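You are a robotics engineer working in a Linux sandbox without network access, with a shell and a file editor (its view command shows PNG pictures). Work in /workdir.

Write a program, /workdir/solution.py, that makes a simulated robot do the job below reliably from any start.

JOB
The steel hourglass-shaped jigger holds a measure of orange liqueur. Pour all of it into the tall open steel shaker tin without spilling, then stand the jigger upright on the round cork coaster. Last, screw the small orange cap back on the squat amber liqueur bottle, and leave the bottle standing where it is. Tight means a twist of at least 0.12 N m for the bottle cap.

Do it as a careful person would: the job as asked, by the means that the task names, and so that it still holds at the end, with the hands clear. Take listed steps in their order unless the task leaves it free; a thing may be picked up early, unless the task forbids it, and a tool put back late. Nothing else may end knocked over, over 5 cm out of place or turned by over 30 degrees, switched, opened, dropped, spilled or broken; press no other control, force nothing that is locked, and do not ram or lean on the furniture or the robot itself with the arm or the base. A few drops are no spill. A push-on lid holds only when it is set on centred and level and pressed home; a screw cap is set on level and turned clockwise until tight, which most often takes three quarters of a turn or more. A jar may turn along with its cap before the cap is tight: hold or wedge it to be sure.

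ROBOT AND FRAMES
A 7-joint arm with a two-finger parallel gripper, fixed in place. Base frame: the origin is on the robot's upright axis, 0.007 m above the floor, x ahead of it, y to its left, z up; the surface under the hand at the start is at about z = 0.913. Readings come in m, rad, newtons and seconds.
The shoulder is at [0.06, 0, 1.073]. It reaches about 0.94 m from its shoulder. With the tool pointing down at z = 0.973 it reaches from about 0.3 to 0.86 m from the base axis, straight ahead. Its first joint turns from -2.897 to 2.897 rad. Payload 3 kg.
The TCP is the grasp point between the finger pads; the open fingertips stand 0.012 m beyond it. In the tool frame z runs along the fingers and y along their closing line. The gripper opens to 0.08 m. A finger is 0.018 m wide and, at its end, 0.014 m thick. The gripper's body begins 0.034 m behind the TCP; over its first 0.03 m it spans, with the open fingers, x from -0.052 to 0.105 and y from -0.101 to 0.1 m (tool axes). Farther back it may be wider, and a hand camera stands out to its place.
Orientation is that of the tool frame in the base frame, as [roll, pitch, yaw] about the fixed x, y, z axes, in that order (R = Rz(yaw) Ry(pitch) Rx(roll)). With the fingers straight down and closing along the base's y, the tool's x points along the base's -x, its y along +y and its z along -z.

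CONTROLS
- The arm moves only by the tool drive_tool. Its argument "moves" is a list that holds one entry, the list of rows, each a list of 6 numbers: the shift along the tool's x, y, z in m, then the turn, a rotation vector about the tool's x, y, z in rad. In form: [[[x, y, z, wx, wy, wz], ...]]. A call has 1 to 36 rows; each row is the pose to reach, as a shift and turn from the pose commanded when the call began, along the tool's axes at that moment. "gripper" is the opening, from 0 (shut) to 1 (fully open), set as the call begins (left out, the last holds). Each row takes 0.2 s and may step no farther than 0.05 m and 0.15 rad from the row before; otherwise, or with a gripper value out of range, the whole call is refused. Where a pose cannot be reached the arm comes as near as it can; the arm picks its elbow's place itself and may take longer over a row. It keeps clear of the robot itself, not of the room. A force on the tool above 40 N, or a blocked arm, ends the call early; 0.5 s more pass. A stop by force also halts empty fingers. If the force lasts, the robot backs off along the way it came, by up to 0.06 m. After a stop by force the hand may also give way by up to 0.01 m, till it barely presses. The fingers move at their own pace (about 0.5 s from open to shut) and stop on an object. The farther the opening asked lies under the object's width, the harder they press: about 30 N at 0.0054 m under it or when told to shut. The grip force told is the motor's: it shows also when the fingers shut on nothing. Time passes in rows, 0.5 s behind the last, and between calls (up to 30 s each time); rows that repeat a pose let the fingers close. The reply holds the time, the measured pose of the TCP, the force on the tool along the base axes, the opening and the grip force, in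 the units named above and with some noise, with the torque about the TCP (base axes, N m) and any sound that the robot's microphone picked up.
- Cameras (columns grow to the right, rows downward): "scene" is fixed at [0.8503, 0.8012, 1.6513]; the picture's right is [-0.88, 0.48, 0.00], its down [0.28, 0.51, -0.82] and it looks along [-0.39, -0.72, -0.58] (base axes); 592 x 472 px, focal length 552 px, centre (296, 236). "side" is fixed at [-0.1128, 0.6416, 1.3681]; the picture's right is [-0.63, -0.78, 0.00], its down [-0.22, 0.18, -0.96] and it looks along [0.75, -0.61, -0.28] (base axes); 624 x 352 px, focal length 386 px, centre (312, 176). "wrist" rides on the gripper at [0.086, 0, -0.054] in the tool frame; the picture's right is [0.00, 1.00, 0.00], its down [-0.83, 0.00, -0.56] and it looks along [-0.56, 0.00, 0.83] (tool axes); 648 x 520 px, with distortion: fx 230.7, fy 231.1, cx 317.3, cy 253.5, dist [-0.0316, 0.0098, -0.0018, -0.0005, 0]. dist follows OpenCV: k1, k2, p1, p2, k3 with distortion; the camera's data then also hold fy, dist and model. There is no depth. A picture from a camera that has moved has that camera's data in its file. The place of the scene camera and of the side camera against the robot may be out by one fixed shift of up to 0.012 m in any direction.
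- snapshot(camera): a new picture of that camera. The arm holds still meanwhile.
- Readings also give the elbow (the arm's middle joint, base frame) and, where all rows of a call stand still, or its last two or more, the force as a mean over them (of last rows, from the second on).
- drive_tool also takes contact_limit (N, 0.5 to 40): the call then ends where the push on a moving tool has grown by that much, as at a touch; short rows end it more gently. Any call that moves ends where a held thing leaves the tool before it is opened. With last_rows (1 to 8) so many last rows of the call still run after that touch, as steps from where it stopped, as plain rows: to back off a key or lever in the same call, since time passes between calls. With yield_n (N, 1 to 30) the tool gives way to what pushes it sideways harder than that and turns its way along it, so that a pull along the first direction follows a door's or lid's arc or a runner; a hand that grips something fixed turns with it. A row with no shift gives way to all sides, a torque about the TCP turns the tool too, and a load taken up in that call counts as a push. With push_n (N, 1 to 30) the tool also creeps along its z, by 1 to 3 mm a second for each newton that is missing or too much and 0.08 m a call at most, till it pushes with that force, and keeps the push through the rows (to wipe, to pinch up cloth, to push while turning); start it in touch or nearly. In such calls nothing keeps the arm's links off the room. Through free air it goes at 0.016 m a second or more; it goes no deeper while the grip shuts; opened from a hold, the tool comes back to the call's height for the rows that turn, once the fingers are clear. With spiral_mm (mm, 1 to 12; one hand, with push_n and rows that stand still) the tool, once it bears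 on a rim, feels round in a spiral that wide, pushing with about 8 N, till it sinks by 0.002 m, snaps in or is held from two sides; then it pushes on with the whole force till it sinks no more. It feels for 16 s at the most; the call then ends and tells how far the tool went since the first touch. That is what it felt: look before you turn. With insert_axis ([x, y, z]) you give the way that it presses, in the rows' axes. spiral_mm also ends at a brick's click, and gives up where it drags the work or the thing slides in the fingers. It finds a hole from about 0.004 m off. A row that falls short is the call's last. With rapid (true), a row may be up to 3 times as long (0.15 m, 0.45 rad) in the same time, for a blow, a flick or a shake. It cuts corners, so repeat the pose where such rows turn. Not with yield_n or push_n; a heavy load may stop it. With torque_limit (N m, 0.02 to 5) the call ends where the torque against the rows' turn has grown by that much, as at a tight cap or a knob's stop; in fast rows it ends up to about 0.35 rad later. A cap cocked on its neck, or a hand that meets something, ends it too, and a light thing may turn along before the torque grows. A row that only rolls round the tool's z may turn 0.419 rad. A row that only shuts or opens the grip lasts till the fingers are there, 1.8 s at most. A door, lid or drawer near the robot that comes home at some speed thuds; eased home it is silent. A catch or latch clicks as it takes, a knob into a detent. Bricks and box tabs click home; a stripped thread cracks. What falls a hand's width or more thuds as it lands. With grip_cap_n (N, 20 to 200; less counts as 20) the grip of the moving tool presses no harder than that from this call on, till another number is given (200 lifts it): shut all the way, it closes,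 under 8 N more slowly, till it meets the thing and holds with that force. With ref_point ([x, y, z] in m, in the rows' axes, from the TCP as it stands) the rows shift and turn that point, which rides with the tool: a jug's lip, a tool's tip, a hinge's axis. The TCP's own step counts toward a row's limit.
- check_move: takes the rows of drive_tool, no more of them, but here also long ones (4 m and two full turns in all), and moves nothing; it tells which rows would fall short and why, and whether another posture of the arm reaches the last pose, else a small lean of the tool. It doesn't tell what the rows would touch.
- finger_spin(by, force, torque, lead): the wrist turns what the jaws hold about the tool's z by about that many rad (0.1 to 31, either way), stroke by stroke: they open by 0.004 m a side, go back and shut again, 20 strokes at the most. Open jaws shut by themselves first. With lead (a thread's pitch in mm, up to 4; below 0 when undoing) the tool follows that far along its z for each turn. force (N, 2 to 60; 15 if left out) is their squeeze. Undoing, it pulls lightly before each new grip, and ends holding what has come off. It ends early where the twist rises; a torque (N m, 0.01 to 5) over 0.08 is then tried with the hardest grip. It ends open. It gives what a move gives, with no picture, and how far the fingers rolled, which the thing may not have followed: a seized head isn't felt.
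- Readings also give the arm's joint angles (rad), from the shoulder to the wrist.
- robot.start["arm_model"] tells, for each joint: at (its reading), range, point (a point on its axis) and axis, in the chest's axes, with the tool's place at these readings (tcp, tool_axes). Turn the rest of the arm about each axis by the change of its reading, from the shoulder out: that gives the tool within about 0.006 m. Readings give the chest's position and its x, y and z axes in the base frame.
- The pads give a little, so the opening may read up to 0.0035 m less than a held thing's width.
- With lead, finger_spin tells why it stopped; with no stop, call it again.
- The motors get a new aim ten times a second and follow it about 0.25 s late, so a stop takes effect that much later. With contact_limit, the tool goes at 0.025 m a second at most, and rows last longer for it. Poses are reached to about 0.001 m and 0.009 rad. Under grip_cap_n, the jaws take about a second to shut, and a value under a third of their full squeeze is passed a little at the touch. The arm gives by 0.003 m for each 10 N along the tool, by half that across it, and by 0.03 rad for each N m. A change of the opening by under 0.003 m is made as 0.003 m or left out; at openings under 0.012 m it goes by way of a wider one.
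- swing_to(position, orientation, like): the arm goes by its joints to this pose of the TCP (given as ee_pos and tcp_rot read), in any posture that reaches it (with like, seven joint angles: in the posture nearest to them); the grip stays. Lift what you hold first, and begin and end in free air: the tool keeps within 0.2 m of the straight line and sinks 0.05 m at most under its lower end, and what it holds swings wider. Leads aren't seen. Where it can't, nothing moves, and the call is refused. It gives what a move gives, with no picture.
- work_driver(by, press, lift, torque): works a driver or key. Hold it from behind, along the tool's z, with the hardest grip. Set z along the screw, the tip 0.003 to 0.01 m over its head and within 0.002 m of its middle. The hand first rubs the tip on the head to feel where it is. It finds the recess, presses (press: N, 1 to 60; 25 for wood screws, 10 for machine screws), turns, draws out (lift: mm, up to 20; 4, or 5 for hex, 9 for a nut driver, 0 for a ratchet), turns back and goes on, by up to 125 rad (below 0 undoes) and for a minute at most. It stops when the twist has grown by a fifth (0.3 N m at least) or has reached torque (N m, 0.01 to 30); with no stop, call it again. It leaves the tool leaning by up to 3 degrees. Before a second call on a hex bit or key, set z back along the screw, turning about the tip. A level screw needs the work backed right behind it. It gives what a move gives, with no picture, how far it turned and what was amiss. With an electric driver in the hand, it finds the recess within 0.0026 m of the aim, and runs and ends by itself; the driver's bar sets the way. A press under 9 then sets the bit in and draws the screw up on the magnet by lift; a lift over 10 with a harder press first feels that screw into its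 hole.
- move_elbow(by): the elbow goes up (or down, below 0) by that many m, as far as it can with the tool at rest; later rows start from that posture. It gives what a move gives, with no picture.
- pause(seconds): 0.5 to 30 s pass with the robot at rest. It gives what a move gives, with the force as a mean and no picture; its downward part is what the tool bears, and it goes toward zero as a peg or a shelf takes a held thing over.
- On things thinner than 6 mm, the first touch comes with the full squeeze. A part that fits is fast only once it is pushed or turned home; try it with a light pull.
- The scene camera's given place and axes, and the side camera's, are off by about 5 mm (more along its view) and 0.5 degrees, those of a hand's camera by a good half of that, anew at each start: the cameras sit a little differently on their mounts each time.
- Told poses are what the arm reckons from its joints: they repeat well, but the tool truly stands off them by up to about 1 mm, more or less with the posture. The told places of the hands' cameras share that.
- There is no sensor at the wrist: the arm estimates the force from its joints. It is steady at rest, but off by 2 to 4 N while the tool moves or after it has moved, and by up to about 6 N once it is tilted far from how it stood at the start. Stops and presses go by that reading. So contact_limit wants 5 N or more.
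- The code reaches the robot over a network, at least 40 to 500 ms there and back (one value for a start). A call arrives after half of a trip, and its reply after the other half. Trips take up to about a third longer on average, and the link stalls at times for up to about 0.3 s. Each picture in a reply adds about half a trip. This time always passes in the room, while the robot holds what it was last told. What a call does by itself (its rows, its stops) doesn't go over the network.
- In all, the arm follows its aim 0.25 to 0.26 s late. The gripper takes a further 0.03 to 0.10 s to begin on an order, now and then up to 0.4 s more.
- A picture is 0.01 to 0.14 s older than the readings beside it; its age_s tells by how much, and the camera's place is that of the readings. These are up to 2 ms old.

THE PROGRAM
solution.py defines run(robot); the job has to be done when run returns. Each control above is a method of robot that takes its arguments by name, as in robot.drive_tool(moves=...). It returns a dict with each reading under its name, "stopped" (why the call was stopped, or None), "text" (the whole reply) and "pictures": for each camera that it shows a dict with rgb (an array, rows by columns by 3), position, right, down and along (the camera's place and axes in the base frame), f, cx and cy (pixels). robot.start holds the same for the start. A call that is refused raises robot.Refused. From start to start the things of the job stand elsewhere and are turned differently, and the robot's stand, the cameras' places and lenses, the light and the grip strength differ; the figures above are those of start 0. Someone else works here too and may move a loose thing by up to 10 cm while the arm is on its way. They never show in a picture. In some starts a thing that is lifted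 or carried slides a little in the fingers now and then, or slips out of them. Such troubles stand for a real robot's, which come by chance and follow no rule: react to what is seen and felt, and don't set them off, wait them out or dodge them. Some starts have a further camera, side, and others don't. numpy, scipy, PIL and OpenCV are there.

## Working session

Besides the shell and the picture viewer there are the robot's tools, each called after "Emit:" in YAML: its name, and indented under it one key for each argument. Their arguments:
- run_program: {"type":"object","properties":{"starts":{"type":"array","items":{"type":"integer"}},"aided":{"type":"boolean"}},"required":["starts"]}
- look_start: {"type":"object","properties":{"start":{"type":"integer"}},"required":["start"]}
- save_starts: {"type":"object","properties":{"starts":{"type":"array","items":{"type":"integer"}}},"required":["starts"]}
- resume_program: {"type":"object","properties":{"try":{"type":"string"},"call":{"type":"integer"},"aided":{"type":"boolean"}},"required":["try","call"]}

Start 0 reads:
time_s: 0.0
ee_pos: [0.2946, 0.3859, 1.3993]
tcp_rot: [3.141, 0.0, 3.14]
contact_force: [0.0, 0.0, 0.0]
ft_torque: [0.0, 0.0, 0.0]
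opening: 0.08
grasp_force: 0.0
joint angles: [0.932, -0.164, 0.077, 1.388, 0.014, 1.916, 1.014]
elbow: [0.073, 0.028, 1.3979]
chest position: [0.0, -0.0, 1.0729]
chest axes: [[1.0, 0.0, 0.0], [0.0, 1.0, 0.0], [0.0, 0.0, 1.0]]
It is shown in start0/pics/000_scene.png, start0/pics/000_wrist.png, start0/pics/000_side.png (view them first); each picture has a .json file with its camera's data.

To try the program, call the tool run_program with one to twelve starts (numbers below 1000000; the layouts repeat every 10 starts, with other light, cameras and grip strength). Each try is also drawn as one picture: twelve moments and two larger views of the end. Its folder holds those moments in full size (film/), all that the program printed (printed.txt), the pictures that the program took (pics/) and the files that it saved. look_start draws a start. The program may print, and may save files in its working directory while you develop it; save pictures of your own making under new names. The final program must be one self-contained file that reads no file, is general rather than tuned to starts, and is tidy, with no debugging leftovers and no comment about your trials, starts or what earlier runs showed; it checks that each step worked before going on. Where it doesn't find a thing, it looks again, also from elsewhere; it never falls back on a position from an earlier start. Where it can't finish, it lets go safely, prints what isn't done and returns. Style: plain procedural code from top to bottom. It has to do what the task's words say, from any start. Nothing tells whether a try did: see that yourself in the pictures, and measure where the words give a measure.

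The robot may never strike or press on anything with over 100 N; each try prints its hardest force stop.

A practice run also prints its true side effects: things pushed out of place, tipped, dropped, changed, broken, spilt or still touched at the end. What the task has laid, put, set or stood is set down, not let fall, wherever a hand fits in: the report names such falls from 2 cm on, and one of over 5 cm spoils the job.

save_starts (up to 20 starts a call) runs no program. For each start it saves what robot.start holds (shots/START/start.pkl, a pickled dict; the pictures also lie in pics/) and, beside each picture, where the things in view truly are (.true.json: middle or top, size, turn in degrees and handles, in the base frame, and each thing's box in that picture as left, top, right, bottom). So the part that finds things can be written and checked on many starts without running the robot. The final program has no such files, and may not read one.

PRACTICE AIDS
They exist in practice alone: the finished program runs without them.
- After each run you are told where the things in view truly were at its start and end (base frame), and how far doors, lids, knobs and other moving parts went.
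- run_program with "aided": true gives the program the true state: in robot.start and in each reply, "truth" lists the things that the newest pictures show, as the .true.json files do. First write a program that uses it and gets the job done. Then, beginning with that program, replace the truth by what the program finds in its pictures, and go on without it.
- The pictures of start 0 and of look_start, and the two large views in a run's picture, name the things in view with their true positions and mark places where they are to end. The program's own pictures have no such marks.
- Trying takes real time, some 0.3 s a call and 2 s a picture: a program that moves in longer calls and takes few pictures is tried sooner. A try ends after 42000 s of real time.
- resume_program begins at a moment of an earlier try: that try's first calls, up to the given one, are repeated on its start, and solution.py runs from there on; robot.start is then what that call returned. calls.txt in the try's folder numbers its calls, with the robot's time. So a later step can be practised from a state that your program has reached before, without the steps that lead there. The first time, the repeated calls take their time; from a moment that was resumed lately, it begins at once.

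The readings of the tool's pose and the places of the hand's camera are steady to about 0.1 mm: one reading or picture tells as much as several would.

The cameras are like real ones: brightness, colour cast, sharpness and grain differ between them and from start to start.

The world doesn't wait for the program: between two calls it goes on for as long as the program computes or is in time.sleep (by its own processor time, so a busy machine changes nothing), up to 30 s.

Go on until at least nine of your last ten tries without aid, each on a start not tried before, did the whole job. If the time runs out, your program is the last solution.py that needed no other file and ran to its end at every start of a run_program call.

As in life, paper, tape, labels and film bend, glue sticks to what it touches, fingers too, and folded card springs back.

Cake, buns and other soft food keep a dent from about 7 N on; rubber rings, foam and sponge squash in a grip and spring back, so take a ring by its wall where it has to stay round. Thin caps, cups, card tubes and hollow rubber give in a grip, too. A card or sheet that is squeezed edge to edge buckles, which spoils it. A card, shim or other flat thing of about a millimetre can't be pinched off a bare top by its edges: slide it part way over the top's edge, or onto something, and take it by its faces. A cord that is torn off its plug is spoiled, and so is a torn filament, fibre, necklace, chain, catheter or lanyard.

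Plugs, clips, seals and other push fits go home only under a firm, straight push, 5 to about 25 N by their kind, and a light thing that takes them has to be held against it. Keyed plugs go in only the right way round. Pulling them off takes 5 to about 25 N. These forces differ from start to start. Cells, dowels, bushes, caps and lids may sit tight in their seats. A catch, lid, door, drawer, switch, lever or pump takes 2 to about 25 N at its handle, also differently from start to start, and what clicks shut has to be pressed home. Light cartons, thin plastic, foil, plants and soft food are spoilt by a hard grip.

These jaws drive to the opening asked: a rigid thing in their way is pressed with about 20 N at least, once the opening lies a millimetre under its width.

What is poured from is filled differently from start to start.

```bash
cd /workdir && ls -laR . | head -50 && cat start0/pics/*.json; nproc; python3 -c "import cv2, numpy, scipy; print(cv2.__version__, numpy.__version__, scipy.__version__)"
```

```text
.:
total 16
drwxr-xr-x  4 agent agent 4096 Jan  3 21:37 .
drwxr-xr-x 22 root  root  4096 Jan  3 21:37 ..
drwxr-xr-x  2 agent agent 4096 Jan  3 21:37 pics
drwxr-xr-x  3 agent agent 4096 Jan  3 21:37 start0

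./pics:
total 8
drwxr-xr-x 2 agent agent 4096 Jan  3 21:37 .
drwxr-xr-x 4 agent agent 4096 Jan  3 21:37 ..

./start0:
total 12
drwxr-xr-x 3 agent agent 4096 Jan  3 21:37 .
drwxr-xr-x 4 agent agent 4096 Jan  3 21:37 ..
drwxr-xr-x 2 agent agent 4096 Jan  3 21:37 pics

./start0/pics:
total 1104
drwxr-xr-x 2 agent agent   4096 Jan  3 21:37 .
drwxr-xr-x 3 agent agent   4096 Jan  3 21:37 ..
-rw-r--r-- 1 agent agent    198 Jan  1  1970 000_scene.json
-rw-r--r-- 1 agent agent 427419 Jan  1  1970 000_scene.png
-rw-r--r-- 1 agent agent    200 Jan  1  1970 000_side.json
-rw-r--r-- 1 agent agent 279701 Jan  1  1970 000_side.png
-rw-r--r-- 1 agent agent    274 Jan  1  1970 000_wrist.json
-rw-r--r-- 1 agent agent 395432 Jan  1  1970 000_wrist.png
{"position": [0.8503, 0.8012, 1.6513], "right": [-0.8772, 0.4801, 0.0], "down": [0.2773, 0.5066, -0.8164], "along": [-0.3919, -0.7161, -0.5775], "f": 552.5, "cx": 296.0, "cy": 236.0, "age_s": 0.031}{"position": [-0.1128, 0.6416, 1.3681], "right": [-0.6304, -0.7763, 0.0], "down": [-0.2161, 0.1755, -0.9605], "along": [0.7456, -0.6054, -0.2784], "f": 386.2, "cx": 312.0, "cy": 176.0, "age_s": 0.028}{"position": [0.207, 0.3858, 1.4522], "right": [0.0017, 1.0, 0.0018], "down": [0.8271, -0.0023, 0.5621], "along": [0.5621, 0.0006, -0.8271], "f": 230.7, "cx": 317.3, "cy": 253.5, "fy": 231.1, "dist": [-0.0316, 0.0098, -0.0018, -0.0005, 0], "model": "radial", "age_s": 0.028}2
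4.12.0 2.3.5 1.16.1
```

View /workdir/start0/pics/000_scene.png

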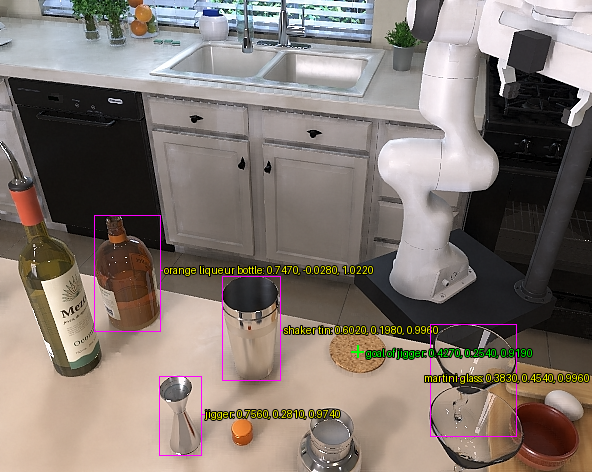

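View /workdir/start0/pics/000_wrist.png

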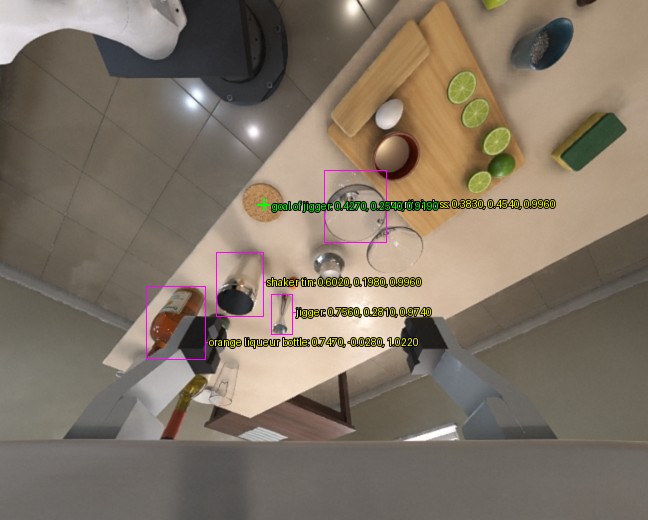

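View /workdir/start0/pics/000_side.png

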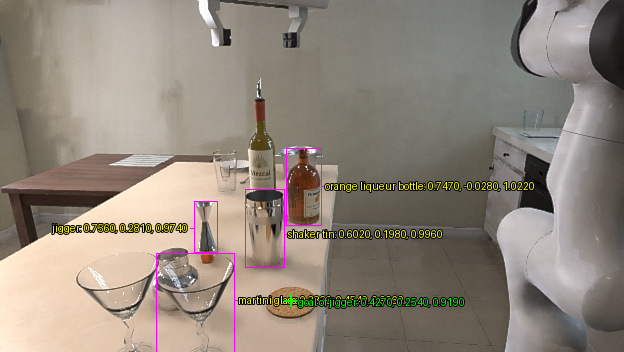

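Emit:
save_starts:
  starts: [0,1,2,3,4,5,6,7,8,9,10,11,12,13,14,15,16,17,18,19]

```text
shots/0: start.pkl, pics/000_scene.true.json, pics/000_wrist.true.json, pics/000_side.true.json
shots/1: start.pkl, pics/000_scene.true.json, pics/000_wrist.true.json, pics/000_side.true.json
shots/2: start.pkl, pics/000_scene.true.json, pics/000_wrist.true.json, pics/000_side.true.json
shots/3: start.pkl, pics/000_scene.true.json, pics/000_wrist.true.json, pics/000_side.true.json
shots/4: start.pkl, pics/000_scene.true.json, pics/000_wrist.true.json, pics/000_side.true.json
shots/5: start.pkl, pics/000_scene.true.json, pics/000_wrist.true.json, pics/000_side.true.json
shots/6: start.pkl, pics/000_scene.true.json, pics/000_wrist.true.json, pics/000_side.true.json
shots/7: start.pkl, pics/000_scene.true.json, pics/000_wrist.true.json, pics/000_side.true.json
shots/8: start.pkl, pics/000_scene.true.json, pics/000_wrist.true.json, pics/000_side.true.json
shots/9: start.pkl, pics/000_scene.true.json, pics/000_wrist.true.json, pics/000_side.true.json
shots/10: start.pkl, pics/000_scene.true.json, pics/000_wrist.true.json, pics/000_side.true.json
shots/11: start.pkl, pics/000_scene.true.json, pics/000_wrist.true.json, pics/000_side.true.json
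shots/12: start.pkl, pics/000_scene.true.json, pics/000_wrist.true.json, pics/000_side.true.json
shots/13: start.pkl, pics/000_scene.true.json, pics/000_wrist.true.json, pics/000_side.true.json
shots/14: start.pkl, pics/000_scene.true.json, pics/000_wrist.true.json, pics/000_side.true.json
shots/15: start.pkl, pics/000_scene.true.json, pics/000_wrist.true.json, pics/000_side.true.json
shots/16: start.pkl, pics/000_scene.true.json, pics/000_wrist.true.json, pics/000_side.true.json
shots/17: start.pkl, pics/000_scene.true.json, pics/000_wrist.true.json, pics/000_side.true.json
shots/18: start.pkl, pics/000_scene.true.json, pics/000_wrist.true.json, pics/000_side.true.json
shots/19: start.pkl, pics/000_scene.true.json, pics/000_wrist.true.json, pics/000_side.true.json
```

```bash
cd /workdir && ls shots/0 shots/0/pics; for c in scene wrist side; do cat shots/0/pics/000_$c.true.json; echo; done; python3 -c "
import pickle
s=pickle.load(open('shots/0/start.pkl','rb'))
for k,v in s.items():
    if k=='pictures':
        for c,p in v.items(): print(c,{a:(b if a!='rgb' else (b.shape,b.dtype)) for a,b in p.items()})
    else: print(k,v)
"; pip list 2>/dev/null; free -g; which gcc g++ cc
```

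```text
shots/0:
pics
start.pkl

shots/0/pics:
000_scene.json
000_scene.png
000_scene.true.json
000_side.json
000_side.png
000_side.true.json
000_wrist.json
000_wrist.png
000_wrist.true.json
{"time_s": 0.0, "things": [{"name": "jigger", "centre": [0.756, 0.281, 0.974], "size": [0.046, 0.046, 0.122], "yaw": -111.0, "tilt": 0, "foot_top_z": [0.913, 1.035], "box": [159, 376, 201, 455]}, {"name": "shaker tin", "centre": [0.602, 0.198, 0.996], "size": [0.087, 0.087, 0.166], "yaw": 163.0, "tilt": 0, "foot_top_z": [0.913, 1.079], "box": [222, 276, 280, 380]}, {"name": "coaster", "top": [0.427, 0.254, 0.919], "size": [0.08, 0.08], "yaw": 160.0}, {"name": "orange liqueur bottle", "centre": [0.747, -0.028, 1.022], "size": [0.1, 0.097, 0.218], "yaw": -75.0, "tilt": 0, "foot_top_z": [0.913, 1.131], "box": [94, 215, 160, 331]}, {"name": "martini glass", "centre": [0.383, 0.454, 0.996], "size": [0.11, 0.11, 0.165], "yaw": 115.0, "tilt": 0, "foot_top_z": [0.913, 1.078], "box": [430, 324, 516, 436]}]}
{"time_s": 0.0, "things": [{"name": "jigger", "centre": [0.756, 0.281, 0.974], "size": [0.046, 0.046, 0.122], "yaw": -111.0, "tilt": 0, "foot_top_z": [0.913, 1.035], "box": [271, 294, 292, 334]}, {"name": "shaker tin", "centre": [0.602, 0.198, 0.996], "size": [0.087, 0.087, 0.166], "yaw": 163.0, "tilt": 0, "foot_top_z": [0.913, 1.079], "box": [216, 252, 263, 316]}, {"name": "coaster", "top": [0.427, 0.254, 0.919], "size": [0.08, 0.08], "yaw": 160.0}, {"name": "orange liqueur bottle", "centre": [0.747, -0.028, 1.022], "size": [0.1, 0.097, 0.218], "yaw": -75.0, "tilt": 0, "foot_top_z": [0.913, 1.131], "box": [146, 286, 205, 359]}, {"name": "martini glass", "centre": [0.383, 0.454, 0.996], "size": [0.11, 0.11, 0.165], "yaw": 115.0, "tilt": 0, "foot_top_z": [0.913, 1.078], "box": [324, 170, 386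, 242]}]}
{"time_s": 0.0, "things": [{"name": "jigger", "centre": [0.756, 0.281, 0.974], "size": [0.046, 0.046, 0.122], "yaw": -111.0, "tilt": 0, "foot_top_z": [0.913, 1.035], "box": [194, 201, 217, 252]}, {"name": "shaker tin", "centre": [0.602, 0.198, 0.996], "size": [0.087, 0.087, 0.166], "yaw": 163.0, "tilt": 0, "foot_top_z": [0.913, 1.079], "box": [245, 189, 284, 267]}, {"name": "coaster", "top": [0.427, 0.254, 0.919], "size": [0.08, 0.08], "yaw": 160.0}, {"name": "orange liqueur bottle", "centre": [0.747, -0.028, 1.022], "size": [0.1, 0.097, 0.218], "yaw": -75.0, "tilt": 0, "foot_top_z": [0.913, 1.131], "box": [286, 148, 321, 225]}, {"name": "martini glass", "centre": [0.383, 0.454, 0.996], "size": [0.11, 0.11, 0.165], "yaw": 115.0, "tilt": 0, "foot_top_z": [0.913, 1.078], "box": [156, 253, 234, 352]}]}
stopped None
text time_s: 0.0
ee_pos: [0.2946, 0.3859, 1.3993]
tcp_rot: [3.141, 0.0, 3.14]
contact_force: [0.0, 0.0, 0.0]
ft_torque: [0.0, 0.0, 0.0]
opening: 0.08
grasp_force: 0.0
joint angles: [0.932, -0.164, 0.077, 1.388, 0.014, 1.916, 1.014]
elbow: [0.073, 0.028, 1.3979]
chest position: [0.0, -0.0, 1.0729]
chest axes: [[1.0, 0.0, 0.0], [0.0, 1.0, 0.0], [0.0, 0.0, 1.0]]
time_s 0.0
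ee_pos [0.2946, 0.3859, 1.3993]
tcp_rot [3.141, 0.0, 3.14]
contact_force [0.0, 0.0, 0.0]
ft_torque [0.0, 0.0, 0.0]
opening 0.08
grasp_force 0.0
joint angles [0.932, -0.164, 0.077, 1.388, 0.014, 1.916, 1.014]
elbow [0.073, 0.028, 1.3979]
chest position [0.0, -0.0, 1.0729]
chest axes [[1.0, 0.0, 0.0], [0.0, 1.0, 0.0], [0.0, 0.0, 1.0]]
scene {'position': array([0.8503, 0.8012, 1.6513]), 'right': array([-0.8772,  0.4801,  0.    ]), 'down': array([ 0.2773,  0.5066, -0.8164]), 'along': array([-0.3919, -0.7161, -0.5775]), 'f': 552.5, 'cx': 296.0, 'cy': 236.0, 'age_s': 0.031, 'rgb': ((472, 592, 3), dtype('uint8'))}
wrist {'position': array([0.207 , 0.3858, 1.4522]), 'right': array([0.0017, 1.    , 0.0018]), 'down': array([ 0.8271, -0.0023,  0.5621]), 'along': array([ 5.621e-01,  6.000e-04, -8.271e-01]), 'f': 230.7, 'cx': 317.3, 'cy': 253.5, 'fy': 231.1, 'dist': array([-0.0316,  0.0098, -0.0018, -0.0005,  0.    ]), 'model': 'radial', 'age_s': 0.028, 'rgb': ((520, 648, 3), dtype('uint8'))}
side {'position': array([-0.1128,  0.6416,  1.3681]), 'right': array([-0.6304, -0.7763,  0.    ]), 'down': array([-0.2161,  0.1755, -0.9605]), 'along': array([ 0.7456, -0.6054, -0.2784]), 'f': 386.2, 'cx': 312.0, 'cy': 176.0, 'age_s': 0.028, 'rgb': ((352, 624, 3), dtype('uint8'))}
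arm_model {'at': [0.9327, -0.16371, 0.07697, 1.38823, 0.01344, 1.91585, 1.01473], 'range': [[-2.86234, 2.86234], [-1.72788, 1.72788], [-2.86234, 2.86234], [0.10472, 3.03687], [-2.86234, 2.86234], [-0.57596, 3.12414], [-3.64774, 2.07694]], 'point': [[0.06, 0.0, 0.0], [0.06, 0.0, 0.0], [0.0293, -0.0414, 0.3118], [0.0726, 0.0276, 0.3252], [0.248, 0.311, 0.5329], [0.248, 0.311, 0.5329], [0.2946, 0.3858, 0.426]], 'axis': [[0.0, 0.0, 1.0], [-0.8033, 0.5956, 0.0], [-0.0971, -0.1309, 0.9866], [-0.8461, 0.5329, -0.0125], [0.4978, 0.7983, 0.3389], [-0.8486, 0.5291, 0.0001], [0.0003, 0.0006, -1.0]], 'slides': [False, False, False, False, False, False, False], 'tcp': [0.2946, 0.3858, 0.326], 'tool_axes': [[-1.0, 0.0015, -0.0003], [0.0015, 1.0, 0.0006], [0.0003, 0.0006, -1.0]]}
               total        used        free      shared  buff/cache   available
Mem:               3           0           3           0           0           3
Swap:              0           0           0which: no gcc in (/usr/local/sbin:/usr/local/bin:/usr/sbin:/usr/bin:/sbin:/bin)
which: no g++ in (/usr/local/sbin:/usr/local/bin:/usr/sbin:/usr/bin:/sbin:/bin)
which: no cc in (/usr/local/sbin:/usr/local/bin:/usr/sbin:/usr/bin:/sbin:/bin)
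```

```bash
cd /workdir && mkdir -p dev && cat > dev/ov.py <<'E'
import pickle, json, numpy as np, cv2, glob
for i in range(20):
    s=pickle.load(open(f'shots/{i}/start.pkl','rb'))
    T={}
    for f in glob.glob(f'shots/{i}/pics/*.true.json'):
        for t in json.load(open(f))['things']: T[t['name']]=t
    print(i, s['ee_pos'], s['tcp_rot'], s['chest position'], s['joint angles'], {c:(p['rgb'].shape[:2],p['f'],p['position'].round(2).tolist()) for c,p in s['pictures'].items()})
    for n,t in T.items(): print('   ',n,t.get('centre',t.get('top')),t['size'],t['yaw'],t.get('foot_top_z'))
for cam in ['scene','wrist','side']:
  for k in range(0,20,4):
    ims=[]
    for i in range(k,k+4):
        s=pickle.load(open(f'shots/{i}/start.pkl','rb'))
        im=np.zeros((560,720,3),np.uint8)
        if cam in s['pictures']:
            r=s['pictures'][cam]['rgb'][:560,:720]
            im[:r.shape[0],:r.shape[1]]=r
        cv2.putText(im,str(i),(5,25),0,1,(255,0,0),2)
        ims.append(im)
    cv2.imwrite(f'dev/ov_{cam}_{k}.png',np.vstack([np.hstack(ims[:2]),np.hstack(ims[2:])])[:,:,::-1])
E
python3 dev/ov.py; python3 -c "
import pkgutil; print(sorted(m.name for m in pkgutil.iter_modules() if 'site-packages' in str(m.module_finder)))"
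```

```text
0 [0.2946, 0.3859, 1.3993] [3.141, 0.0, 3.14] [0.0, -0.0, 1.0729] [0.932, -0.164, 0.077, 1.388, 0.014, 1.916, 1.014] {'scene': ((472, 592), 552.5, [0.85, 0.8, 1.65]), 'wrist': ((520, 648), 230.7, [0.21, 0.39, 1.45]), 'side': ((352, 624), 386.2, [-0.11, 0.64, 1.37])}
    jigger [0.756, 0.281, 0.974] [0.046, 0.046, 0.122] -111.0 [0.913, 1.035]
    shaker tin [0.602, 0.198, 0.996] [0.087, 0.087, 0.166] 163.0 [0.913, 1.079]
    coaster [0.427, 0.254, 0.919] [0.08, 0.08] 160.0 None
    orange liqueur bottle [0.747, -0.028, 1.022] [0.1, 0.097, 0.218] -75.0 [0.913, 1.131]
    martini glass [0.383, 0.454, 0.996] [0.11, 0.11, 0.165] 115.0 [0.913, 1.078]
1 [0.2754, 0.4043, 1.3396] [3.141, 0.0, 3.14] [-0.0001, 0.0001, 1.0731] [1.005, -0.239, 0.061, 1.637, 0.014, 1.742, 1.068] {'scene': ((472, 592), 648.4, [1.22, -0.13, 1.99]), 'wrist': ((520, 648), 230.7, [0.19, 0.4, 1.39]), 'side': ((352, 624), 331.5, [-0.22, 0.9, 1.46])}
    jigger [0.36, 0.5, 0.976] [0.046, 0.046, 0.122] -10.0 [0.915, 1.036]
    shaker tin [0.684, 0.408, 0.998] [0.087, 0.087, 0.166] -160.0 [0.915, 1.081]
    coaster [0.319, 0.653, 0.921] [0.08, 0.08] 139.0 None
    orange liqueur bottle [0.367, 0.222, 1.024] [0.1, 0.097, 0.218] -162.0 [0.915, 1.133]
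    bottle pourer [0.494, 0.266, 1.287] [0.032, 0.032, 0.085] -178.0 [1.245, 1.33]
    mezcal bottle [0.494, 0.266, 1.09] [0.08, 0.079, 0.35] -178.0 [0.915, 1.265]
2 [0.4069, -0.1516, 1.3948] [3.142, 0.0, 3.14] [0.0, 0.0001, 1.073] [-0.274, -0.394, -0.093, 1.623, -0.037, 1.911, -0.37] {'scene': ((472, 592), 573.9, [0.28, 0.65, 1.82]), 'wrist': ((520, 648), 230.7, [0.32, -0.15, 1.45]), 'side': ((352, 624), 471.8, [1.19, -0.2, 1.46])}
    jigger [0.656, 0.132, 0.975] [0.046, 0.046, 0.122] 29.0 [0.914, 1.036]
    shaker tin [0.683, 0.297, 0.997] [0.087, 0.087, 0.166] -41.0 [0.914, 1.08]
    coaster [0.472, 0.363, 0.92] [0.08, 0.08] -136.0 None
    orange liqueur bottle [0.784, 0.18, 1.023] [0.1, 0.097, 0.218] -81.0 [0.914, 1.132]
3 [0.4246, -0.0422, 1.4059] [3.142, 0.002, -3.142] [-0.0001, -0.0, 1.0731] [-0.038, -0.407, -0.051, 1.602, -0.021, 1.943, -0.093] {'scene': ((472, 592), 571.5, [1.01, -0.32, 1.75]), 'wrist': ((520, 648), 230.7, [0.34, -0.04, 1.46]), 'side': ((352, 624), 397.6, [-0.0, 0.71, 1.34])}
    jigger [0.636, 0.068, 0.971] [0.046, 0.046, 0.122] -145.0 [0.91, 1.032]
    shaker tin [0.853, 0.293, 0.993] [0.087, 0.087, 0.166] -165.0 [0.91, 1.076]
    coaster [0.468, 0.213, 0.916] [0.08, 0.08] -84.0 None
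    orange liqueur bottle [0.735, -0.056, 1.019] [0.1, 0.097, 0.218] 113.0 [0.91, 1.128]
4 [0.3568, 0.3291, 1.3995] [3.14, 0.002, -3.141] [0.0, 0.0, 1.073] [0.778, -0.192, 0.049, 1.417, 0.009, 1.913, 0.829] {'scene': ((472, 592), 548.1, [1.37, 0.02, 1.67]), 'wrist': ((520, 648), 230.7, [0.27, 0.33, 1.45]), 'side': ((352, 624), 436.5, [0.79, 1.06, 1.39])}
    jigger [0.616, 0.257, 0.982] [0.046, 0.046, 0.122] 46.0 [0.921, 1.043]
    shaker tin [0.894, 0.363, 1.004] [0.087, 0.087, 0.166] 105.0 [0.921, 1.087]
    coaster [0.505, 0.382, 0.927] [0.08, 0.08] -82.0 None
    orange liqueur bottle [0.849, -0.023, 1.03] [0.1, 0.097, 0.218] -91.0 [0.921, 1.139]
    martini glass [0.393, 0.522, 1.003] [0.11, 0.11, 0.165] 117.0 [0.921, 1.086]
5 [0.2414, 0.3273, 1.3294] [-3.141, 0.0, -3.142] [-0.0001, -0.0, 1.0729] [0.913, -0.501, 0.103, 1.897, 0.049, 1.742, 1.011] {'scene': ((472, 592), 567.6, [1.01, -0.25, 1.61]), 'wrist': ((520, 648), 230.7, [0.15, 0.33, 1.38]), 'side': ((352, 624), 437.4, [0.35, -0.48, 1.36])}
    jigger [0.682, 0.095, 0.99] [0.046, 0.046, 0.122] 61.0 [0.929, 1.051]
    shaker tin [0.769, 0.387, 1.012] [0.087, 0.087, 0.166] -26.0 [0.929, 1.095]
    coaster [0.458, 0.318, 0.935] [0.08, 0.08] -27.0 None
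    orange liqueur bottle [0.836, 0.238, 1.038] [0.1, 0.097, 0.218] -68.0 [0.929, 1.147]
    martini glass [0.385, 0.476, 1.012] [0.11, 0.11, 0.165] 117.0 [0.929, 1.095]
    egg [0.234, 0.542, 0.965] [0.043, 0.043, 0.057] -21.0 [0.934, 0.996]
    garnish board [0.19, 0.513, 0.953] [0.19, 0.062, 0.015] 139.0 [0.945, 0.96]
    terracotta dish [0.309, 0.564, 0.965] [0.094, 0.092, 0.039] 137.0 [0.945, 0.984]
6 [0.4715, 0.1168, 1.3809] [3.141, 0.0, 3.138] [-0.0001, 0.0, 1.0731] [0.199, -0.271, 0.059, 1.552, 0.016, 1.861, 0.265] {'scene': ((472, 592), 558.5, [1.06, -0.23, 1.68]), 'wrist': ((520, 648), 230.7, [0.38, 0.12, 1.43]), 'side': ((352, 624), 370.0, [-0.1, 0.57, 1.31])}
    jigger [0.553, 0.247, 0.985] [0.046, 0.046, 0.122] -129.0 [0.924, 1.046]
    shaker tin [0.773, 0.473, 1.007] [0.087, 0.087, 0.166] -1.0 [0.924, 1.09]
    coaster [0.494, 0.353, 0.93] [0.08, 0.08] 32.0 None
    orange liqueur bottle [0.768, 0.042, 1.033] [0.1, 0.097, 0.218] 143.0 [0.924, 1.142]
7 [0.0433, 0.4831, 1.3897] [-3.141, 0.0, 3.14] [-0.0001, 0.0, 1.0729] [1.372, -0.077, 0.215, 1.316, 0.017, 1.901, 1.593] {'scene': ((472, 592), 485.9, [1.13, 0.22, 1.61]), 'wrist': ((520, 648), 230.7, [-0.04, 0.48, 1.44]), 'side': ((352, 624), 395.9, [-0.22, 0.92, 1.4])}
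    jigger [0.359, 0.468, 0.987] [0.046, 0.046, 0.122] 94.0 [0.926, 1.048]
    shaker tin [0.689, 0.241, 1.009] [0.087, 0.087, 0.166] 43.0 [0.926, 1.092]
    coaster [0.407, 0.604, 0.932] [0.08, 0.08] -94.0 None
    orange liqueur bottle [0.378, 0.294, 1.035] [0.1, 0.097, 0.218] 65.0 [0.926, 1.144]
8 [0.464, -0.0418, 1.3631] [-3.141, 0.0, 3.141] [-0.0, -0.0, 1.0729] [-0.016, -0.363, -0.063, 1.691, -0.023, 1.813, -0.08] {'scene': ((472, 592), 507.8, [0.26, 0.73, 1.7]), 'wrist': ((520, 648), 230.7, [0.38, -0.04, 1.42]), 'side': ((352, 624), 442.9, [1.1, -0.26, 1.47])}
    jigger [0.535, 0.398, 0.977] [0.046, 0.046, 0.122] -47.0 [0.916, 1.038]
    shaker tin [0.785, 0.224, 0.999] [0.087, 0.087, 0.166] 128.0 [0.916, 1.082]
    coaster [0.427, 0.343, 0.922] [0.08, 0.08] -145.0 None
    orange liqueur bottle [0.727, 0.049, 1.025] [0.1, 0.097, 0.218] -41.0 [0.916, 1.134]
9 [0.4666, -0.1509, 1.4124] [3.14, 0.0, 3.142] [0.0001, 0.0, 1.0729] [-0.175, -0.194, -0.147, 1.377, -0.03, 1.957, -0.33] {'scene': ((472, 592), 488.1, [0.07, 0.6, 1.66]), 'wrist': ((520, 648), 230.7, [0.38, -0.15, 1.47]), 'side': ((352, 624), 457.6, [0.73, -0.62, 1.4])}
    jigger [0.484, 0.145, 0.974] [0.046, 0.046, 0.122] -32.0 [0.913, 1.035]
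    shaker tin [0.74, 0.225, 0.996] [0.087, 0.087, 0.166] -35.0 [0.913, 1.079]
    coaster [0.466, 0.319, 0.919] [0.08, 0.08] 123.0 None
    orange liqueur bottle [0.715, -0.017, 1.022] [0.1, 0.097, 0.218] 68.0 [0.913, 1.131]
    bottle pourer [0.836, 0.049, 1.286] [0.032, 0.032, 0.085] -133.0 [1.243, 1.328]
10 [0.4137, 0.2854, 1.3336] [-3.141, 0.0, -3.14] [0.0, 0.0001, 1.0731] [0.595, -0.257, 0.068, 1.67, 0.017, 1.728, 0.661] {'scene': ((472, 592), 547.7, [1.1, 0.15, 1.83]), 'wrist': ((520, 648), 230.7, [0.33, 0.29, 1.39]), 'side': ((352, 624), 399.7, [-0.05, 0.68, 1.32])}
    jigger [0.756, 0.281, 0.976] [0.046, 0.046, 0.122] -111.0 [0.915, 1.037]
    shaker tin [0.602, 0.198, 0.998] [0.087, 0.087, 0.166] 163.0 [0.915, 1.081]
    coaster [0.427, 0.254, 0.918] [0.1, 0.1, 0.006] 160.0 [0.915, 0.921]
    orange liqueur bottle [0.747, -0.027, 1.024] [0.1, 0.097, 0.218] -75.0 [0.915, 1.133]
    martini glass [0.46, 0.54, 0.998] [0.11, 0.11, 0.165] -65.0 [0.915, 1.08]
    shaker cap [0.588, 0.421, 1.001] [0.06, 0.06, 0.022] 135.0 [0.989, 1.012]
    shaker strainer top [0.588, 0.42, 0.952] [0.093, 0.093, 0.074] 135.0 [0.915, 0.989]
11 [0.4292, 0.2584, 1.3589] [-3.142, 0.0, 3.142] [-0.0001, 0.0001, 1.0729] [0.55, -0.234, 0.049, 1.58, 0.012, 1.798, 0.6] {'scene': ((472, 592), 429.8, [-0.02, 0.94, 1.78]), 'wrist': ((520, 648), 230.7, [0.34, 0.26, 1.41]), 'side': ((352, 624), 483.6, [-0.68, 0.99, 1.42])}
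    jigger [0.308, 0.548, 0.982] [0.046, 0.046, 0.122] -10.0 [0.921, 1.043]
    shaker tin [0.632, 0.456, 1.004] [0.087, 0.087, 0.166] -160.0 [0.921, 1.087]
    coaster [0.267, 0.701, 0.927] [0.08, 0.08] 139.0 None
    orange liqueur bottle [0.315, 0.27, 1.03] [0.1, 0.097, 0.218] -162.0 [0.921, 1.139]
    bottle pourer [0.442, 0.314, 1.294] [0.032, 0.032, 0.085] -178.0 [1.251, 1.336]
    mezcal bottle [0.442, 0.314, 1.096] [0.08, 0.079, 0.35] -178.0 [0.921, 1.271]
    pint glass [0.634, 0.119, 0.996] [0.087, 0.084, 0.15] 92.0 [0.921, 1.071]
12 [0.42, -0.066, 1.32] [-3.142, 0.0, 3.142] [-0.0, 0.0001, 1.0731] [-0.017, -0.536, -0.108, 1.948, -0.056, 1.726, -0.119] {'scene': ((472, 592), 555.9, [0.84, 0.79, 1.59]), 'wrist': ((520, 648), 230.7, [0.33, -0.07, 1.37]), 'side': ((352, 624), 369.1, [-0.05, 0.64, 1.5])}
    jigger [0.656, 0.132, 0.981] [0.046, 0.046, 0.122] 29.0 [0.92, 1.042]
    shaker tin [0.683, 0.297, 1.003] [0.087, 0.087, 0.166] -41.0 [0.92, 1.086]
    coaster [0.472, 0.363, 0.926] [0.08, 0.08] -136.0 None
    orange liqueur bottle [0.784, 0.18, 1.029] [0.1, 0.097, 0.218] -81.0 [0.92, 1.138]
13 [0.3632, 0.1611, 1.3934] [3.142, -0.002, -3.141] [-0.0, 0.0001, 1.0729] [0.278, -0.497, 0.127, 1.709, 0.065, 1.927, 0.412] {'scene': ((472, 592), 605.7, [1.19, -0.3, 1.62]), 'wrist': ((520, 648), 230.7, [0.28, 0.16, 1.45]), 'side': ((352, 624), 443.6, [0.56, -0.64, 1.43])}
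    jigger [0.636, 0.067, 0.981] [0.046, 0.046, 0.122] -145.0 [0.92, 1.042]
    shaker tin [0.853, 0.293, 1.003] [0.087, 0.087, 0.166] -165.0 [0.92, 1.086]
    coaster [0.468, 0.213, 0.926] [0.08, 0.08] -84.0 None
    orange liqueur bottle [0.735, -0.056, 1.029] [0.1, 0.097, 0.218] 113.0 [0.92, 1.138]
14 [0.3875, 0.0818, 1.4112] [-3.142, 0.0, 3.142] [0.0, 0.0, 1.0729] [0.031, -0.482, 0.126, 1.642, 0.065, 1.976, 0.168] {'scene': ((472, 592), 512.6, [1.07, -0.18, 1.84]), 'wrist': ((520, 648), 230.7, [0.3, 0.08, 1.46]), 'side': ((352, 624), 450.2, [0.85, 1.0, 1.53])}
    jigger [0.616, 0.257, 0.989] [0.046, 0.046, 0.122] 46.0 [0.928, 1.05]
    shaker tin [0.894, 0.363, 1.011] [0.087, 0.087, 0.166] 105.0 [0.928, 1.094]
    coaster [0.505, 0.382, 0.934] [0.08, 0.08] -82.0 None
    orange liqueur bottle [0.849, -0.023, 1.037] [0.1, 0.097, 0.218] -91.0 [0.928, 1.146]
15 [0.1959, 0.3813, 1.3196] [-3.141, 0.002, -3.142] [-0.0, -0.0, 1.0731] [1.112, -0.421, 0.086, 1.861, 0.033, 1.702, 1.194] {'scene': ((472, 592), 532.5, [0.59, -0.29, 1.77]), 'wrist': ((520, 648), 230.7, [0.11, 0.38, 1.37]), 'side': ((352, 624), 483.6, [-0.15, 1.18, 1.52])}
    jigger [0.682, 0.095, 0.982] [0.046, 0.046, 0.122] 61.0 [0.921, 1.043]
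    shaker tin [0.769, 0.387, 1.004] [0.087, 0.087, 0.166] -26.0 [0.921, 1.087]
    coaster [0.458, 0.318, 0.927] [0.08, 0.08] -27.0 None
    orange liqueur bottle [0.836, 0.238, 1.03] [0.1, 0.097, 0.218] -68.0 [0.921, 1.139]
    martini glass [0.385, 0.476, 1.004] [0.11, 0.11, 0.165] 117.0 [0.921, 1.087]
    garnish board [0.19, 0.513, 0.945] [0.19, 0.062, 0.015] 139.0 [0.937, 0.952]
    egg [0.234, 0.542, 0.957] [0.043, 0.043, 0.057] -21.0 [0.926, 0.989]
    terracotta dish [0.309, 0.564, 0.957] [0.094, 0.092, 0.039] 137.0 [0.937, 0.977]
16 [0.3667, 0.1952, 1.331] [3.141, 0.0, 3.141] [-0.0001, 0.0002, 1.0729] [0.435, -0.529, 0.087, 1.916, 0.045, 1.752, 0.518] {'scene': ((472, 592), 493.2, [0.87, 0.79, 1.76]), 'wrist': ((520, 648), 230.7, [0.28, 0.2, 1.38]), 'side': ((352, 624), 437.0, [1.09, -0.38, 1.39])}
    jigger [0.553, 0.247, 0.99] [0.046, 0.046, 0.122] -129.0 [0.929, 1.051]
    shaker tin [0.773, 0.473, 1.012] [0.087, 0.087, 0.166] -1.0 [0.929, 1.095]
    coaster [0.494, 0.353, 0.932] [0.1, 0.1, 0.006] 32.0 [0.929, 0.935]
    orange liqueur bottle [0.768, 0.042, 1.038] [0.1, 0.097, 0.218] 143.0 [0.929, 1.147]
    martini glass [0.399, 0.492, 1.012] [0.11, 0.11, 0.165] 122.0 [0.929, 1.095]
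17 [-0.037, 0.4839, 1.2911] [3.139, -0.002, -3.141] [0.0, -0.0001, 1.0731] [2.012, -0.183, -0.215, 1.705, -0.038, 1.614, 1.799] {'scene': ((472, 592), 564.2, [0.81, 0.92, 1.58]), 'wrist': ((520, 648), 230.7, [-0.12, 0.48, 1.34]), 'side': ((352, 624), 409.1, [-0.59, 0.45, 1.36])}
    jigger [0.139, 0.45, 0.975] [0.046, 0.046, 0.122] 139.0 [0.914, 1.035]
    shaker tin [0.532, 0.522, 0.997] [0.087, 0.087, 0.166] 88.0 [0.914, 1.08]
    coaster [0.076, 0.579, 0.917] [0.1, 0.1, 0.006] -49.0 [0.914, 0.92]
    orange liqueur bottle [0.275, 0.339, 1.023] [0.1, 0.097, 0.218] 110.0 [0.914, 1.132]
    martini glass [-0.019, 0.753, 0.996] [0.11, 0.11, 0.165] 117.0 [0.914, 1.079]
    shaker cap [0.187, 0.724, 0.999] [0.06, 0.06, 0.022] 137.0 [0.988, 1.011]
18 [0.2966, 0.4538, 1.34] [3.14, 0.002, 3.141] [0.0, 0.0001, 1.0729] [1.072, -0.065, 0.017, 1.447, 0.002, 1.758, 1.089] {'scene': ((472, 592), 546.5, [0.93, 0.7, 1.68]), 'wrist': ((520, 648), 230.7, [0.21, 0.45, 1.39]), 'side': ((352, 624), 483.4, [0.3, -0.54, 1.29])}
    jigger [0.535, 0.398, 0.974] [0.046, 0.046, 0.122] -47.0 [0.913, 1.035]
    shaker tin [0.785, 0.224, 0.996] [0.087, 0.087, 0.166] 128.0 [0.913, 1.079]
    coaster [0.427, 0.343, 0.919] [0.08, 0.08] -145.0 None
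    orange liqueur bottle [0.727, 0.049, 1.022] [0.1, 0.097, 0.218] -41.0 [0.913, 1.131]
    martini glass [0.432, 0.593, 0.995] [0.11, 0.11, 0.165] -59.0 [0.913, 1.078]
    egg [0.207, 0.557, 0.949] [0.043, 0.043, 0.057] -17.0 [0.917, 0.98]
    terracotta dish [0.281, 0.584, 0.948] [0.094, 0.092, 0.039] 141.0 [0.929, 0.968]
    garnish board [0.165, 0.525, 0.936] [0.19, 0.062, 0.015] 143.0 [0.929, 0.944]
    shaker cap [0.57, 0.487, 0.998] [0.06, 0.06, 0.022] 141.0 [0.987, 1.01]
19 [0.3879, -0.0531, 1.3384] [-3.141, -0.001, -3.141] [0.0, -0.0001, 1.0731] [-0.021, -0.607, -0.084, 1.951, -0.049, 1.796, -0.101] {'scene': ((472, 592), 540.3, [0.6, 0.73, 1.69]), 'wrist': ((520, 648), 230.7, [0.3, -0.05, 1.39]), 'side': ((352, 624), 483.6, [0.64, -0.93, 1.51])}
    jigger [0.484, 0.145, 0.99] [0.046, 0.046, 0.122] -32.0 [0.929, 1.051]
    shaker tin [0.74, 0.225, 1.012] [0.087, 0.087, 0.166] -35.0 [0.929, 1.095]
    coaster [0.466, 0.319, 0.935] [0.08, 0.08] 123.0 None
    orange liqueur bottle [0.715, -0.017, 1.038] [0.1, 0.097, 0.218] 68.0 [0.929, 1.147]
['OpenGL', 'PIL', 'absl', 'etils', 'fsspec', 'glfw', 'importlib_resources', 'mujoco', 'numpy', 'scipy', 'typing_extensions', 'zipp']
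```

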